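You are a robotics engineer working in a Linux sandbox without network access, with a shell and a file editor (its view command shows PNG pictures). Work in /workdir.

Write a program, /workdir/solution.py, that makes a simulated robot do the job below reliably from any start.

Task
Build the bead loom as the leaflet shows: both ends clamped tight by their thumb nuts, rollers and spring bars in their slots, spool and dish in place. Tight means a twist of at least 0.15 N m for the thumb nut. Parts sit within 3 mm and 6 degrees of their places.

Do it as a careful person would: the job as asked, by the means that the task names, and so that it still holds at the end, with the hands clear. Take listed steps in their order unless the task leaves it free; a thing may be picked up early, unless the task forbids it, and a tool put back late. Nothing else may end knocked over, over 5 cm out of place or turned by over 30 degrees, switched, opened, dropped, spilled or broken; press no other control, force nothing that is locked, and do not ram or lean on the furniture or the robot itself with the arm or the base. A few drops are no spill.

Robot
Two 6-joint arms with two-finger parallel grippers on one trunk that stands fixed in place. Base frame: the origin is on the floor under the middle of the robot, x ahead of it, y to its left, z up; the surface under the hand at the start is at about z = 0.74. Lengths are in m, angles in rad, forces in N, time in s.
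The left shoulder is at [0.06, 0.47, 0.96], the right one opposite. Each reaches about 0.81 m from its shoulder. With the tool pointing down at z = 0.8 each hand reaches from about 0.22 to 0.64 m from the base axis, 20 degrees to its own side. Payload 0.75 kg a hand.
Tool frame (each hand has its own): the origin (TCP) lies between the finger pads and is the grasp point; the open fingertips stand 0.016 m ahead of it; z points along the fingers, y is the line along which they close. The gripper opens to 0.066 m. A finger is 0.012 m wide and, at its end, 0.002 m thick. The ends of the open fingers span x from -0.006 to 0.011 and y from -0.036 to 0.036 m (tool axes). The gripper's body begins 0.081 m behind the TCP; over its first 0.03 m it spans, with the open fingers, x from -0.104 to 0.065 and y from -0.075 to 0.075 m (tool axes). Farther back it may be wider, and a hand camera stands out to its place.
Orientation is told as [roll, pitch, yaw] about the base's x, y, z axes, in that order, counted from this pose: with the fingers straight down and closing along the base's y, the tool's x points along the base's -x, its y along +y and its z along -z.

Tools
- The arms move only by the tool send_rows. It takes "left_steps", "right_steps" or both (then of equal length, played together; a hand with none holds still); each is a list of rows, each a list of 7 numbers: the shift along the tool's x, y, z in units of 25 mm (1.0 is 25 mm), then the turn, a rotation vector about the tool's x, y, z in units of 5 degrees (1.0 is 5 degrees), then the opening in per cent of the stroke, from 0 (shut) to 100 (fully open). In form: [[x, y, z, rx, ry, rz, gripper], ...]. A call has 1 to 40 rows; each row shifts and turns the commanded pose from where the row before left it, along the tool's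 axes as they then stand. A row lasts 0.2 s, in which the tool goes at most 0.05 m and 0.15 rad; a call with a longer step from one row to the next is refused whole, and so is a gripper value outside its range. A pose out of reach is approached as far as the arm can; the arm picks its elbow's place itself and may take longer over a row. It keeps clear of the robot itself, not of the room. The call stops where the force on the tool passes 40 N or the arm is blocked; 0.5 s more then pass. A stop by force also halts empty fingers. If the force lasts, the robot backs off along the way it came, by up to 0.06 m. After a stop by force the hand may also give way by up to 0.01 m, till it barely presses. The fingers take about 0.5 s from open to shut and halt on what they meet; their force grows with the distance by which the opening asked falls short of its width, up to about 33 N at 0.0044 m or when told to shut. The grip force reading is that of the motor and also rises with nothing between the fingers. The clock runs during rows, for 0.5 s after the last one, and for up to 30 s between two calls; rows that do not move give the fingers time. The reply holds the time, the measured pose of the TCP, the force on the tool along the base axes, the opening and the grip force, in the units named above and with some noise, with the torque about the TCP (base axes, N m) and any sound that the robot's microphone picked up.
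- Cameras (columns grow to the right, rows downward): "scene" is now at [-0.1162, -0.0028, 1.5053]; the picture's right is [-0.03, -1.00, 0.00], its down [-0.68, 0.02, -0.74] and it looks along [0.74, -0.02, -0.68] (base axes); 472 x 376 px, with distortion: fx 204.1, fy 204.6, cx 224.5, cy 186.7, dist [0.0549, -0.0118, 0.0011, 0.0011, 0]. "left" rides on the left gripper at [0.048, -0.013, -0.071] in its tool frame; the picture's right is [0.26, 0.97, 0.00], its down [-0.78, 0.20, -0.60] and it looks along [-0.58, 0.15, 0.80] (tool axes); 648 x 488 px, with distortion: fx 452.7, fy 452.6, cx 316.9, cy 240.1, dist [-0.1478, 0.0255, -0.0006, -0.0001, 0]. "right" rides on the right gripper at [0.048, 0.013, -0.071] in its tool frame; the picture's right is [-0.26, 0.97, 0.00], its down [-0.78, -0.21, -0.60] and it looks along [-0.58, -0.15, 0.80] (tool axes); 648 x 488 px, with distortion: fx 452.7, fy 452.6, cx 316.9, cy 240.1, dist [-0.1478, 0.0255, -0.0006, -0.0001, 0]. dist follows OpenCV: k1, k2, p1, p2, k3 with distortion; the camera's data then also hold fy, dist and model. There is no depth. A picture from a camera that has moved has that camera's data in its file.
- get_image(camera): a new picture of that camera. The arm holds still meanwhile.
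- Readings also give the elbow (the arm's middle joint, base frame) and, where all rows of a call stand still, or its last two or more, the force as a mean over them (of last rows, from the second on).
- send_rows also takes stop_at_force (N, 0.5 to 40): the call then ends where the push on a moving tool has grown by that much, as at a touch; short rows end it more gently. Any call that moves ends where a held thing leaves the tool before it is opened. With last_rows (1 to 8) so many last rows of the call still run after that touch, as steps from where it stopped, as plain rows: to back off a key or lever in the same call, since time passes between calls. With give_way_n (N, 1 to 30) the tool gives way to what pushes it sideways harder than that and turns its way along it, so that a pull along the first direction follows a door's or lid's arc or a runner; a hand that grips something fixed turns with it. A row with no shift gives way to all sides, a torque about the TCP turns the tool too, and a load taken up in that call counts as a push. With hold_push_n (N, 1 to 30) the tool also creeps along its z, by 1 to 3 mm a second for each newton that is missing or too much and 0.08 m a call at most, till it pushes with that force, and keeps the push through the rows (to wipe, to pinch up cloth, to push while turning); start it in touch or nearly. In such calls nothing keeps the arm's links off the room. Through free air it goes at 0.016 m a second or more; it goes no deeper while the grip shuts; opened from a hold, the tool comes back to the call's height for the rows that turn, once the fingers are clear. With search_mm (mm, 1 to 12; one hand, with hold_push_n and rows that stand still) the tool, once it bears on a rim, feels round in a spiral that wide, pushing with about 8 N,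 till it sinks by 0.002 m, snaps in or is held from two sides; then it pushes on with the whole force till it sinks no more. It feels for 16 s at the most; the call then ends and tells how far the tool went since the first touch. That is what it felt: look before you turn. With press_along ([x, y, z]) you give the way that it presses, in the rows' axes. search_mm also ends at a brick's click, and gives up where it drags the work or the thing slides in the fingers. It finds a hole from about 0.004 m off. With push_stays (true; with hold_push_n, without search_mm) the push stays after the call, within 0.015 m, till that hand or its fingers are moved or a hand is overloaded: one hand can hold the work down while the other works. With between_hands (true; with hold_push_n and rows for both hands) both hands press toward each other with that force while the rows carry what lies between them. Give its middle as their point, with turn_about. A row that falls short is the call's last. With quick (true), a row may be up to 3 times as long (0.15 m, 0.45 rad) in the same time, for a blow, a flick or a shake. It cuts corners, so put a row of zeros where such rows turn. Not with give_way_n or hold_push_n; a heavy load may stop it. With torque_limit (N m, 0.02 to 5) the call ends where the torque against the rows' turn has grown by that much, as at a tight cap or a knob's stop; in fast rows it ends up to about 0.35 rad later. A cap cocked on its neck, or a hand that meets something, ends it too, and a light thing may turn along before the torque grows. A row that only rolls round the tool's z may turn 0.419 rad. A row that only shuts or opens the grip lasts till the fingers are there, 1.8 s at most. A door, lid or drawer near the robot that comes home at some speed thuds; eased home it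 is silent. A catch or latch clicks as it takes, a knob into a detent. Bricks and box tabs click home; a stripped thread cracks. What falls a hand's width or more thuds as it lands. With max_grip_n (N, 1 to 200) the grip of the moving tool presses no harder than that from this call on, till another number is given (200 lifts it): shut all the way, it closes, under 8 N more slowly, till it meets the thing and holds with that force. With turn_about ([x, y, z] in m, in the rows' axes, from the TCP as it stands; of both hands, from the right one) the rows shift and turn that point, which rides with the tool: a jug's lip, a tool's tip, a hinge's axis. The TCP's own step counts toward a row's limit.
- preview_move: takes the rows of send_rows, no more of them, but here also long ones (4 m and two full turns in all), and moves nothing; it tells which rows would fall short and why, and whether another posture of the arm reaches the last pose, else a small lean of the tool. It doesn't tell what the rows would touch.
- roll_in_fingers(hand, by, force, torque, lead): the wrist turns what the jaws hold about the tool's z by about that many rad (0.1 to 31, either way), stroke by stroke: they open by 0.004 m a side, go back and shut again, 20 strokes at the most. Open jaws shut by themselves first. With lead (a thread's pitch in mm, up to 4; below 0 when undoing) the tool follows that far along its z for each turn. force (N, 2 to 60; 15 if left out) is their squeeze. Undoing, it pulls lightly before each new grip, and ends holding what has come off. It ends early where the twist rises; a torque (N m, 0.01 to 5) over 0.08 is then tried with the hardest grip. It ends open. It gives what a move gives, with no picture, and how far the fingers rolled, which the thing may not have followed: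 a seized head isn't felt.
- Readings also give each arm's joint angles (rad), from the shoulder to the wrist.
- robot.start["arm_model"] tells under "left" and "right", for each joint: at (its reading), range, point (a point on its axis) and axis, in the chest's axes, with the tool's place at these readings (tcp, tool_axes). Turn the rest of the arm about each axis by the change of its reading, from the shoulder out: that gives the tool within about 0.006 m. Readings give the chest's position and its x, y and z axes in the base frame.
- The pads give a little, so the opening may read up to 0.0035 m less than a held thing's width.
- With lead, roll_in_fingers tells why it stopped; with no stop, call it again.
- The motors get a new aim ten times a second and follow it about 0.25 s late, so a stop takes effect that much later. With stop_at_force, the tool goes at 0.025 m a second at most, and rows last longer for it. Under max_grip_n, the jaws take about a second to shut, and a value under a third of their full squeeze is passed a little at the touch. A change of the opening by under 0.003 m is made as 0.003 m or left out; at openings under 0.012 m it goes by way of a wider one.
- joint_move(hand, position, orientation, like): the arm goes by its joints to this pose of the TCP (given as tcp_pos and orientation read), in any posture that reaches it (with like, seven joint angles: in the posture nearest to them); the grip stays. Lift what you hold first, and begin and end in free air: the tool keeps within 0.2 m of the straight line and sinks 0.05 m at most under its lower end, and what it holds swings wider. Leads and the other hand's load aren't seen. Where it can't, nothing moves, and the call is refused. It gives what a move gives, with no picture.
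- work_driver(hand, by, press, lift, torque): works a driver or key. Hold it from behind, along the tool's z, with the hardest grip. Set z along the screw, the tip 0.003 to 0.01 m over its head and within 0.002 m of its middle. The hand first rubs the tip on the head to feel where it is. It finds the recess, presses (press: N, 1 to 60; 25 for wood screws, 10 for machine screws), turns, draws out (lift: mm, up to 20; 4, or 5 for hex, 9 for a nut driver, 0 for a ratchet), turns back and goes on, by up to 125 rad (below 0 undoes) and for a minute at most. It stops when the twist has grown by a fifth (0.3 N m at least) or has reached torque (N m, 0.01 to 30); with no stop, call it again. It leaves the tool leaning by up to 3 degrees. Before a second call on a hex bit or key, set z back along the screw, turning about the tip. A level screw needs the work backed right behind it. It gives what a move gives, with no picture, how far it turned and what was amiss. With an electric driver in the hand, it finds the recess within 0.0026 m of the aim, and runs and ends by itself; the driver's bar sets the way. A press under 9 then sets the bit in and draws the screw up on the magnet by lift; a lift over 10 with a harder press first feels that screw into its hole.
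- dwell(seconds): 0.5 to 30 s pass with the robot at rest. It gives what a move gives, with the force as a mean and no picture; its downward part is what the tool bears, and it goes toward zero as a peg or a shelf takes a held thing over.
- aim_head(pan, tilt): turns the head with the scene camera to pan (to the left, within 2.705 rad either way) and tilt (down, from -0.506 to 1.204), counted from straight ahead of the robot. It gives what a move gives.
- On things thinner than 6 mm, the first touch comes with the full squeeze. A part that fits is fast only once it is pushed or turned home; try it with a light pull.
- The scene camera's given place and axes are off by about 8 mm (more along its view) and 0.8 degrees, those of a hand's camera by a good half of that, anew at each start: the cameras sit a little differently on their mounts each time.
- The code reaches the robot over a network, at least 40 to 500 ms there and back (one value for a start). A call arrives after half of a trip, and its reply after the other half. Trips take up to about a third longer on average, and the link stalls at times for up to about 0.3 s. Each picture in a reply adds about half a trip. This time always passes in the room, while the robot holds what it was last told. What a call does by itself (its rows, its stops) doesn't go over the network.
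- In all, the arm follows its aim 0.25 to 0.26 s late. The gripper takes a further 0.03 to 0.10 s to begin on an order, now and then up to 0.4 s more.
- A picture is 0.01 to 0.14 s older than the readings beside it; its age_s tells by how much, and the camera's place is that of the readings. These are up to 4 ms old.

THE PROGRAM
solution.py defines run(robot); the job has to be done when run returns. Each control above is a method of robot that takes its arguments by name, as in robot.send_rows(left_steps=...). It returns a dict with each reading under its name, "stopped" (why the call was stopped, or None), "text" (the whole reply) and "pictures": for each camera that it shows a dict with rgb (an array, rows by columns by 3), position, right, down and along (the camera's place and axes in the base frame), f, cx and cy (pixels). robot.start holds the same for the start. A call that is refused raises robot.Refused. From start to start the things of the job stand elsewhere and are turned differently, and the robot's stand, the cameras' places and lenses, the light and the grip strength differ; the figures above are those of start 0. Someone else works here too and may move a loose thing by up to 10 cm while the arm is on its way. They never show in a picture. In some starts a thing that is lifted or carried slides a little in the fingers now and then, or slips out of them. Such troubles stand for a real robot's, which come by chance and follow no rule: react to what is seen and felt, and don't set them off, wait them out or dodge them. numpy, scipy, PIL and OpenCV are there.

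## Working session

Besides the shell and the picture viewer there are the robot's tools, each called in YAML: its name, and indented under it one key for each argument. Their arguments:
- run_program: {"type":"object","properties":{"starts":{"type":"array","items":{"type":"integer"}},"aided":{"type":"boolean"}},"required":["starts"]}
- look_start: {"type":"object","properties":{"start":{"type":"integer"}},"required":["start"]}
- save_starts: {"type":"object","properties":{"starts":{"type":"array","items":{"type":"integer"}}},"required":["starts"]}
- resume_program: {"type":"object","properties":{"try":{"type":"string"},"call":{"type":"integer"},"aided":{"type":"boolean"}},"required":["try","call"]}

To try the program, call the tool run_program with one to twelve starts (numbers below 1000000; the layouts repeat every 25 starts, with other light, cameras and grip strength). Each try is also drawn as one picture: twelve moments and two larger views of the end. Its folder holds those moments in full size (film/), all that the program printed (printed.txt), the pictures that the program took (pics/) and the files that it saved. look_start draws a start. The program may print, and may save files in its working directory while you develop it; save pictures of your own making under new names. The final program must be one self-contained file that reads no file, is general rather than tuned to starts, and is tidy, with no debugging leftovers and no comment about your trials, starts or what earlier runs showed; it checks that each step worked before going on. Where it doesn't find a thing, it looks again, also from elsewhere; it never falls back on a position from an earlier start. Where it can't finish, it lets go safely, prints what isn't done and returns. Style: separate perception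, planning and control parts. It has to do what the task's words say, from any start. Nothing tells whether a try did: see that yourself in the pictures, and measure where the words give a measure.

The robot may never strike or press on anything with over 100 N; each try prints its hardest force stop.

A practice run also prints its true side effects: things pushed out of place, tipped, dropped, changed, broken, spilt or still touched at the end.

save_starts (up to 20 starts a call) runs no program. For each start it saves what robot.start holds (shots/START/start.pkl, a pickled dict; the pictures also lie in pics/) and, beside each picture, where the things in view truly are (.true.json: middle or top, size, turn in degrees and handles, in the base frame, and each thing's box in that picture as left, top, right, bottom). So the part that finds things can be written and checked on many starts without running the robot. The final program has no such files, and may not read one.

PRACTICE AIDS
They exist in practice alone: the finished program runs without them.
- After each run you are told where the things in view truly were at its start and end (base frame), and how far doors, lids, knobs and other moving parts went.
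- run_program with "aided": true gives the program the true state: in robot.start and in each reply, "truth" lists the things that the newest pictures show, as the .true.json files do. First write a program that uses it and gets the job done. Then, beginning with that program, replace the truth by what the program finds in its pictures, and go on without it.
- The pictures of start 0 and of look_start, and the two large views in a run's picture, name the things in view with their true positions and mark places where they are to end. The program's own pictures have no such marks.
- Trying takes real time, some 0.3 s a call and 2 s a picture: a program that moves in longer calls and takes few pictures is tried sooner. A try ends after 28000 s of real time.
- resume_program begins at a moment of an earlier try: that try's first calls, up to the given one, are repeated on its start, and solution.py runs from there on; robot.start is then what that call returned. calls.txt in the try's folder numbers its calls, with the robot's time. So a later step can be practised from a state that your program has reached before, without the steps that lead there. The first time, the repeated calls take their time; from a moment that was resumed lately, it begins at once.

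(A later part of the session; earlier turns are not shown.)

View /tmp/m.png

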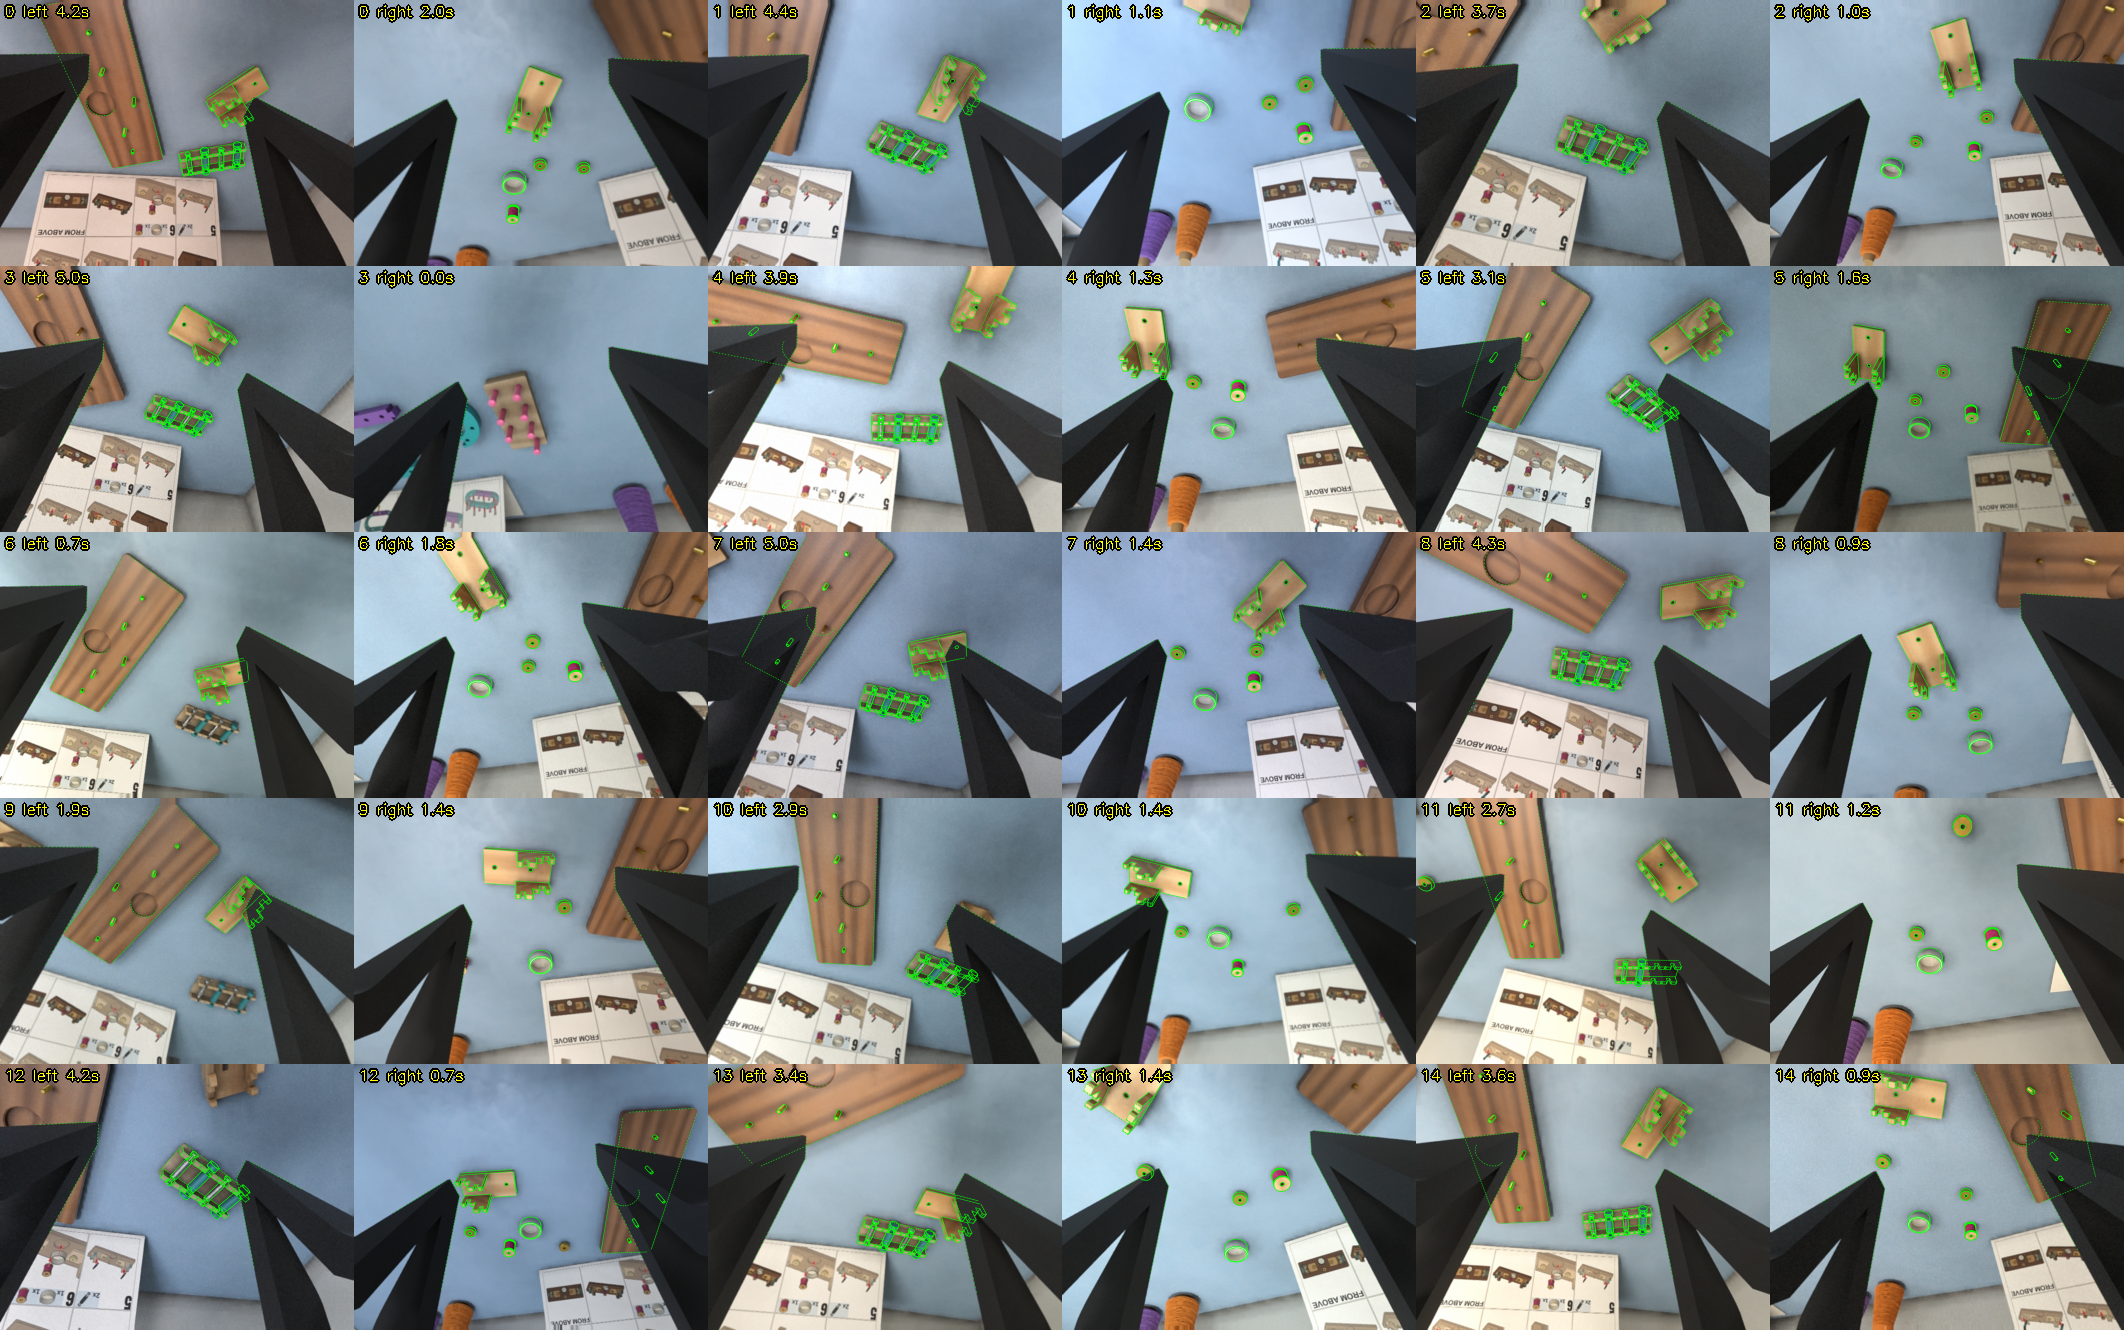

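```bash
cd /workdir; ls . src dev runs; wc -l src/*.py; cat src/1_geometry.py src/2_models.py
```

```text
.:
dev
pics
runs
shots
solution.py
src
start0

dev:
an1.py
an10.py
an11.py
an12.py
an13.py
an2.py
an3.py
an4.py
an5.py
an6.py
an7.py
an8.py
an9.py
base.py
e1.py
e2.py
e3.py
e4.py
e5.py
e6.py
geo.py
kin.py
layouts.py
lib.py
mont.py
plot.py

runs:
002_start1
004_start2
005_start3
006_start29
006_start4
007_start9
008_start3
008_start4
009_start9

src:
1_geometry.py
2_models.py
3_perception.py
  138 src/1_geometry.py
  299 src/2_models.py
  463 src/3_perception.py
  900 total
"""Builds the bead loom with two arms and their hand cameras.

The file has five parts: geometry, models of the things, perception, planning and control.
Poses are 4 x 4 matrices in metres; the drawings of the parts are in millimetres.
"""
import functools
import itertools

import cv2
import numpy as np
from scipy.optimize import least_squares
from scipy.spatial import ConvexHull
from scipy.spatial.transform import Rotation

# ---------------------------------------------------------------------------------------------
# Geometry
# ---------------------------------------------------------------------------------------------

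MM = 1e-3
DEG = np.pi / 180
X, Y, Z = np.eye(3)
HANDS = ("left", "right")
TABLE = 0.74
TOOL_DOWN = np.diag([-1.0, 1.0, -1.0])


def pose(rotation=None, place=(0, 0, 0)):
    result = np.eye(4)
    if rotation is not None:
        result[:3, :3] = rotation
    result[:3, 3] = place
    return result


def shift(x, y, z):
    return pose(None, (x, y, z))


def turn(vector):
    return cv2.Rodrigues(np.array(vector, float))[0]


def spin(vector):
    return pose(turn(vector))


def turn_vector(rotation):
    return Rotation.from_matrix(rotation[:3, :3]).as_rotvec()


def level(x, y, z, yaw=0.0):
    return pose(turn(yaw * Z), (x, y, z))


def inverse(frame):
    return pose(frame[:3, :3].T, -frame[:3, :3].T @ frame[:3, 3])


def carry(frame, points):
    return np.asarray(points, float) @ frame[:3, :3].T + frame[:3, 3]


def nudge(frame, step):
    """The frame shifted by step[:3] and turned about its own origin by step[3:], in outer axes."""
    return pose(turn(step[3:]) @ frame[:3, :3], frame[:3, 3] + step[:3])


def offset(start, end):
    """The step that nudges start onto end."""
    return np.r_[end[:3, 3] - start[:3, 3], turn_vector(end[:3, :3] @ start[:3, :3].T)]


def raised(frame, height):
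    return shift(0, 0, height) @ frame


def unit(vectors):
    return vectors / (np.linalg.norm(vectors, axis=-1, keepdims=True) + 1e-12)


def wrap(angle):
    return (angle + np.pi) % (2 * np.pi) - np.pi


def yaw_of(frame):
    return np.arctan2(frame[1, 0], frame[0, 0])


def distance(first, second):
    """Horizontal distance between two frames."""
    return np.linalg.norm(first[:2, 3] - second[:2, 3])


class Kinematics:
    """One arm: waist, shoulder, elbow, forearm roll, wrist pitch and wrist roll."""

    UPPER, FORE, WRIST = 0.3059, 0.3, 0.1997

    def __init__(self, hand):
        self.shoulder = np.array([0.06, 0.47 if hand == "left" else -0.47, 0.96])

    def chain(self, joints):
        """The tool's pose, and each joint's axis and place."""
        rotation, place = np.eye(3), self.shoulder
        axes, places = [], []
        lengths = (0, self.UPPER, self.FORE, 0, self.WRIST, 0)
        for angle, axis, length in zip(joints, (Z, Y, Y, Z, Y, Z), lengths):
            axes.append(rotation @ axis)
            places.append(place)
            rotation = rotation @ turn(angle * axis)
            place = place + length * rotation[:, 2]
        return pose(rotation, place), np.array(axes), np.array(places)

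    def forward(self, joints):
        return self.chain(joints)[0]

    def jacobian(self, joints, point=None):
        tool, axes, places = self.chain(joints)
        point = tool[:3, 3] if point is None else point
        return np.vstack([np.cross(axes, point - places).T, axes.T])

    def solve(self, tools):
        """Joint angles for one tool pose or many; the elbow is straight where they are out of reach."""
        along, side = tools[..., :3, 2], tools[..., :3, 1]
        wrist = tools[..., :3, 3] - self.WRIST * along - self.shoulder
        waist = np.arctan2(wrist[..., 1], wrist[..., 0])
        cosine = ((wrist ** 2).sum(-1) - self.UPPER ** 2 - self.FORE ** 2) / (2 * self.UPPER * self.FORE)
        elbow = np.arccos(np.clip(cosine, -1, 1))
        shoulder = (np.arctan2(np.hypot(wrist[..., 0], wrist[..., 1]), wrist[..., 2])
                    - np.arctan2(self.FORE * np.sin(elbow), self.UPPER + self.FORE * np.cos(elbow)))
        slope = shoulder + elbow
        across = np.stack([-np.sin(waist), np.cos(waist), 0 * waist], -1)
        forearm = np.stack([np.cos(waist) * np.sin(slope), np.sin(waist) * np.sin(slope), np.cos(slope)], -1)
        hinge = unit(np.cross(forearm, along))
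        twist = np.arctan2((np.cross(across, hinge) * forearm).sum(-1), (across * hinge).sum(-1))
        pitch = np.arccos(np.clip((forearm * along).sum(-1), -1, 1))
        roll = np.arctan2((np.cross(hinge, side) * along).sum(-1), (hinge * side).sum(-1))
        return np.stack([waist, shoulder, elbow, twist, pitch, roll], -1)


# ---------------------------------------------------------------------------------------------
# Models: drawings of the parts and of the gripper
# ---------------------------------------------------------------------------------------------

OUT, IN, UP, DOWN = (1, 0), (-1, 0), (0, 1), (0, -1)
RACK_SLOTS = (-57, -19, 19, 57)


class Shape:
    """Edges to match in pictures, convex solids that hide and collide, and their paint."""

    def __init__(self, spacing):
        self.spacing = spacing
        self.edges, self.limbs, self.corners, self.planes, self.paints = [], [], [], [], []

    def steps(self, length, least=1):
        count = max(least, round(abs(length) / self.spacing))
        return (np.arange(count) + 0.5) / count

    def edge(self, start, end, first, second):
        """A straight edge between two faces with these normals."""
        start, end = np.array(start, float), np.array(end, float)
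        for share in self.steps(np.linalg.norm(end - start)):
            self.edges.append(np.r_[(start + share * (end - start)) * MM, unit(end - start), first, second])

    def ring(self, radius, height, first, second, centre=(0, 0)):
        """A round edge; the normals of its faces are given as (outward, upward)."""
        for angle in 2 * np.pi * self.steps(2 * np.pi * radius, 12):
            out = np.array([np.cos(angle), np.sin(angle), 0])
            self.edges.append(np.r_[(np.r_[centre, height] + radius * out) * MM, np.cross(Z, out),
                                    first[0] * out + first[1] * Z, second[0] * out + second[1] * Z])

    def solid(self, paint, points):
        hull = ConvexHull(np.array(points, float) * MM)
        self.corners.append(hull.points[hull.vertices])
        self.planes.append(np.unique(hull.equations.round(6), axis=0))
        self.paints.append(paint)

    def box(self, paint, xs, ys, zs):
        self.solid(paint, list(itertools.product(xs, ys, zs)))

    def cylinder(self, paint, radius, low, high, centre=(0, 0), outline=1.0):
        """An upright cylinder; outline is the density of the samples on its sides."""
        self.solid(paint, [(centre[0] + radius * np.cos(a), centre[1] + radius * np.sin(a), z)
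                           for a in np.arange(16) * np.pi / 8 for z in (low, high)])
        for share in self.steps(outline * (high - low)) if outline else ():
            self.limbs.append(np.r_[centre, low + share * (high - low), radius] * MM)

    def slab(self, paint, half_x, half_y, height, corner, lower_edges=True):
        self.box(paint, (-half_x, half_x), (-half_y, half_y), (0, height - 1.2))
        for side in (1, -1):
            for z, normal in [(height, Z), (0, -Z)][:1 + lower_edges]:
                x, y = half_x - corner, half_y - corner
                self.edge((-x, side * half_y, z), (x, side * half_y, z), side * Y, normal)
                self.edge((side * half_x, -y, z), (side * half_x, y, z), side * X, normal)

    def cheeks(self, paint, posts, foot, inner, outer):
        """Two slotted walls. Each post is (left, right, top, height of the floor to its right)."""
        bevel, profile = 1.9, [(posts[0][0], foot)]
        pieces = []
        for (left, right, top, floor), following in zip(posts, posts[1:] + [None]):
            cap = [(left, top - bevel), (left + bevel, top), (right - bevel, top), (right, top - bevel)]
            profile += cap + [(right, floor)]
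            pieces.append(cap + [(left, foot - 1), (right, foot - 1)])
            if following and following[0] > right:
                profile.append((following[0], floor))
                pieces.append(list(itertools.product((right, following[0]), (foot - 1, floor))))
        profile = np.array([p for p, before in zip(profile, [None] + profile) if p != before])
        along = unit(np.diff(profile, axis=0))
        normals = np.c_[-along[:, 1], 0 * along[:, 0], along[:, 0]]
        for side in (1, -1):
            for y, facing in ((side * outer, side * Y), (side * inner, -side * Y)):
                for start, end, normal in zip(profile, profile[1:], normals):
                    self.edge((start[0], y, start[1]), (end[0], y, end[1]), normal, facing)
            for (x, z), first, second in zip(profile[1:], normals, normals[1:]):
                self.edge((x, side * outer, z), (x, side * inner, z), first, second)
            self.edge((posts[0][0], side * inner, foot), (posts[-1][1], side * inner, foot), -side * Y, -side * Y)
            for piece in pieces:
                self.solid(paint, [(x, side * y, z) for x, z in piece for y in (inner, outer)])

    def finish(self, rotation=np.eye(3)):
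        """Closes the drawing and turns it as a whole."""
        self.axis = rotation @ Z
        self.edges = (np.reshape(self.edges, (-1, 4, 3)) @ rotation.T).reshape(-1, 12)
        self.limbs = np.reshape(self.limbs, (-1, 4)) @ pose(rotation).T
        self.corners = [corners @ rotation.T for corners in self.corners]
        most = max(len(planes) for planes in self.planes)
        self.planes = np.array([np.resize(planes, (most, 4)) for planes in self.planes]) @ pose(rotation).T
        self.hull = np.vstack(self.corners)
        self.middle = (self.hull.min(0) + self.hull.max(0)) / 2
        self.radius = np.linalg.norm(self.hull - self.middle, axis=1).max()
        self.outline = np.vstack([self.hull, self.edges[:, :3]])
        self.sample_skin()
        return self

    def sample_skin(self, count=400):
        triangles, paints = [], []
        for corners, paint in zip(self.corners, self.paints):
            faces = corners[ConvexHull(corners).simplices]
            triangles += list(faces)
            paints += [paint] * len(faces)
        triangles, chance = np.array(triangles), np.random.default_rng(0)
        normals = np.cross(triangles[:, 1] - triangles[:, 0], triangles[:, 2] - triangles[:, 0])
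        areas = np.linalg.norm(normals, axis=1)
        picks = chance.choice(len(areas), count, p=areas / areas.sum())
        points = (chance.dirichlet([1, 1, 1], count)[:, :, None] * triangles[picks]).sum(1)
        outside = self.gap(points) > -0.1 * MM
        self.skin, self.skin_normals = points[outside], unit(normals[picks][outside])
        self.skin_paints = np.array(paints)[picks][outside]

    def gap(self, points):
        """A lower bound on the distance of each point from the solids; negative inside."""
        return (np.tensordot(points, self.planes[..., :3], (-1, -1)) + self.planes[..., 3]).max(-1).min(-1)

    def hides(self, points, eye, grown=-0.2 * MM):
        near = np.tensordot(points, self.planes[..., :3], (-1, -1)) + self.planes[..., 3] - grown
        far = self.planes[..., :3] @ eye + self.planes[..., 3] - grown
        crossing = near / (near - far + 1e-15)
        enters = np.where((near > 0) & (far <= 0), crossing, 0).max(-1)
        leaves = np.where((near <= 0) & (far > 0), crossing, 1).min(-1)
        return ((enters < leaves) & ~((near > 0) & (far > 0)).any(-1)).any(-1)

    def contour(self, eye):
        """Points and directions of the edges that can be seen from eye."""
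        points, along, first, second = np.split(self.edges, 4, axis=1)
        sight = unit(eye - points)
        facing = np.maximum((sight * first).sum(1), (sight * second).sum(1)) > 0.02
        points, along = [points[facing]], [along[facing]]
        centres, radii = self.limbs[:, :3], self.limbs[:, 3:]
        across = np.cross(self.axis, eye - centres)
        cosine = radii / (np.linalg.norm(across, axis=1, keepdims=True) + 1e-9)
        across, sine = unit(across), np.sqrt(np.maximum(0, 1 - cosine ** 2))
        for side in (1, -1):
            rim = centres + radii * (cosine * np.cross(across, self.axis) + side * sine * across)
            points.append(rim[cosine[:, 0] < 1])
            along.append(np.tile(self.axis, (len(points[-1]), 1)))
        points, along = np.vstack(points), np.vstack(along)
        free = ~self.hides(points, eye)
        return points[free], along[free]


def draw_board():
    shape = Shape(5.0)
    shape.slab("walnut", 168, 60, 20, 8, lower_edges=False)
    pins = [((64, 0), 42.2, "brass"), ((-64, 0), 42.2, "brass"), ((124, 0), 28.9, "brass"),
            ((-124, 0), 28.9, "brass"), ((0, 36), 46.2, "brass")]
    for centre, top, paint in pins:
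        shape.cylinder(paint, 2.75, 20, top - 0.5, centre, outline=2)
        shape.ring(2.1, top, UP, UP, centre)
        shape.ring(2.75, 20, OUT, OUT, centre)
    shape.ring(25.3, 19, IN, IN, (0, -26))
    return shape.finish()


def draw_end():
    shape = Shape(3.0)
    shape.slab("beech", 56, 28.95, 9.5, 3)
    for x in (-38, 22):
        shape.ring(3.2, 8.5, IN, UP, (x, 0))
    posts = [(-1.75, 6.65, 62.7, 52.65), (13.5, 26, 62.7, 37.6), (26, 37.7, 39.5, 25.5), (46.6, 55.1, 39.5, 9.5)]
    shape.cheeks("beech", posts, 9.5, 21.15, 28.8)
    return shape.finish()


def draw_rack():
    shape = Shape(4.0)
    shape.slab("card", 78, 34, 6, 4, lower_edges=False)
    posts = []
    for x in RACK_SLOTS:
        posts += [(x - 19, x - 4.5, 24, 12), (x + 4.5, x + 19, 24, 22.1 if x < RACK_SLOTS[-1] else 6)]
    shape.cheeks("card", posts, 6, 21.05, 28.85)
    return shape.finish()


def draw_nut():
    shape = Shape(1.5)
    shape.cylinder("brass", 12.85, 5.6, 13.4)
    shape.cylinder("brass", 8, 0, 5.6, outline=0)
    shape.ring(12.5, 14, OUT, UP)
    shape.ring(12.85, 5.6, OUT, DOWN)
    shape.ring(3.28, 14, IN, UP)
    shape.ring(3.28, 0, IN, DOWN)
    return shape.finish()


def draw_spool():
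    shape = Shape(1.5)
    shape.cylinder("yarn", 13.4, 3, 31)
    for side in (1, -1):
        shape.cylinder("beech", 14, 17 + 14 * side, 17 + 16.3 * side)
        shape.ring(14, 17 + 16.3 * side, OUT, (0, side))
        shape.ring(14, 17 + 14.2 * side, OUT, OUT)
        shape.ring(13.5, 17 + 12.3 * side, OUT, OUT)
        shape.ring(3.3, 17 + 16.2 * side, IN, (0, side))
    return shape.finish()


def draw_dish():
    shape = Shape(2.5)
    shape.cylinder("china", 24.9, 0, 21.4)
    shape.ring(25, 21.4, OUT, UP)
    shape.ring(21.8, 22, IN, UP)
    shape.ring(24.9, 0.6, OUT, DOWN)
    return shape.finish()


def draw_rod(paint, body, shoulder, neck, knob, start, end):
    """A roller or a spring bar along x: radii of body, neck and knobs, and where they meet."""
    shape = Shape(1.5)
    shape.cylinder(paint, body, -shoulder, shoulder)
    for side in (1, -1):
        shape.cylinder(paint, neck, side * shoulder, side * start)
        shape.cylinder(paint, knob, side * start, side * end)
        shape.ring(body, side * shoulder, OUT, (0, side))
        shape.ring(knob, side * start, OUT, (0, -side))
        shape.ring(knob, side * end, OUT, (0, side))
    return shape.finish(turn(np.pi / 2 * Y))


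def finger_section(side, opening, depth):
    """The four corners of a finger at that depth behind its tip."""
    xs = (8.7 + 0.204 * depth, -1.1 - 0.363 * depth)
    ys = (0.102 * depth - 0.15, 2.15 + 0.426 * depth)
    return [np.array([x, side * (opening / 2 + y), 16 - depth]) for x in xs for y in ys]


@functools.lru_cache(None)
def draw_fingers(opening):
    """The fingers in the tool's frame."""
    shape = Shape(1.5)
    for side in (1, -1):
        section = functools.partial(finger_section, side, opening)
        shape.solid("black", section(0) + section(54))
        knuckle = [(x, side * (opening / 2 + y), z) for x in (-26, 27) for y in (7, 27) for z in (-50, -80)]
        shape.solid("black", section(54) + knuckle)
        shape.edge(section(0)[0], section(0)[2], -side * Y, -side * Y)
        shape.edge(section(0)[2], section(40)[2], -side * Y, -side * Y)
        shape.edge(section(0)[1], section(25)[1], X, X)
    return shape.finish()


def fingers(width):
    return draw_fingers(round(width / MM))


def draw_housing():
    shape = Shape(1.0)
    shape.box("black", (-32, 32), (-76, 76), (-125, -79))
    shape.box("black", (30, 66), (-26, 26), (-100, -64))
    shape.box("black", (-105, -30), (-26, 26), (-160, -92))
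    return shape.finish()


SHAPES = {"board": draw_board(), "end": draw_end(), "rack": draw_rack(), "nut": draw_nut(),
          "spool": draw_spool(), "dish": draw_dish(),
          "roller": draw_rod("teal", 8, 19.6, 4, 8.8, 30, 38.2),
          "bar": draw_rod("steel", 5.4, 19.1, 3, 5.6, 31.3, 33.9)}
HOUSING = draw_housing()
RODS = ("roller", "bar")
PARTS = {"end": 2, "nut": 2, "roller": 2, "bar": 2, "dish": 1, "spool": 1}
FULL_OPENING = 0.066


class Thing:
    """Something on the table; seat is set once it sits in its place on the loom."""

    def __init__(self, kind, frame):
        self.kind, self.shape, self.frame = kind, SHAPES[kind], frame
        self.seat = None

    @property
    def middle(self):
        return carry(self.frame, self.shape.middle)


class Seat:
    """A part's place on the thing that takes it; entry is how far above it the two first meet."""

    def __init__(self, kind, host, frame, entry):
        self.kind, self.host, self.local, self.entry = kind, host, frame, entry

    @property
    def frame(self):
        return self.host.frame @ self.local


def seats_on(host):
    """The places that a board or an end offers."""
    if host.kind == "end":
        return [Seat("roller", host, level(42.15 * MM, 0, 29.5 * MM, np.pi / 2), 13 * MM),
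                Seat("bar", host, level(10.1 * MM, 0, 55.65 * MM, np.pi / 2), 10 * MM)]
    seats = [Seat("dish", host, shift(0, -26 * MM, 14.5 * MM), 5.5 * MM),
             Seat("spool", host, shift(0, 36 * MM, 20 * MM), 26.2 * MM)]
    for yaw in (0, np.pi):
        seats += [Seat("end", host, spin(yaw * Z) @ shift(102 * MM, 0, 20 * MM), 22.2 * MM),
                  Seat("nut", host, spin(yaw * Z) @ shift(64 * MM, 0, 29.5 * MM), 12.7 * MM)]
    return seats
```

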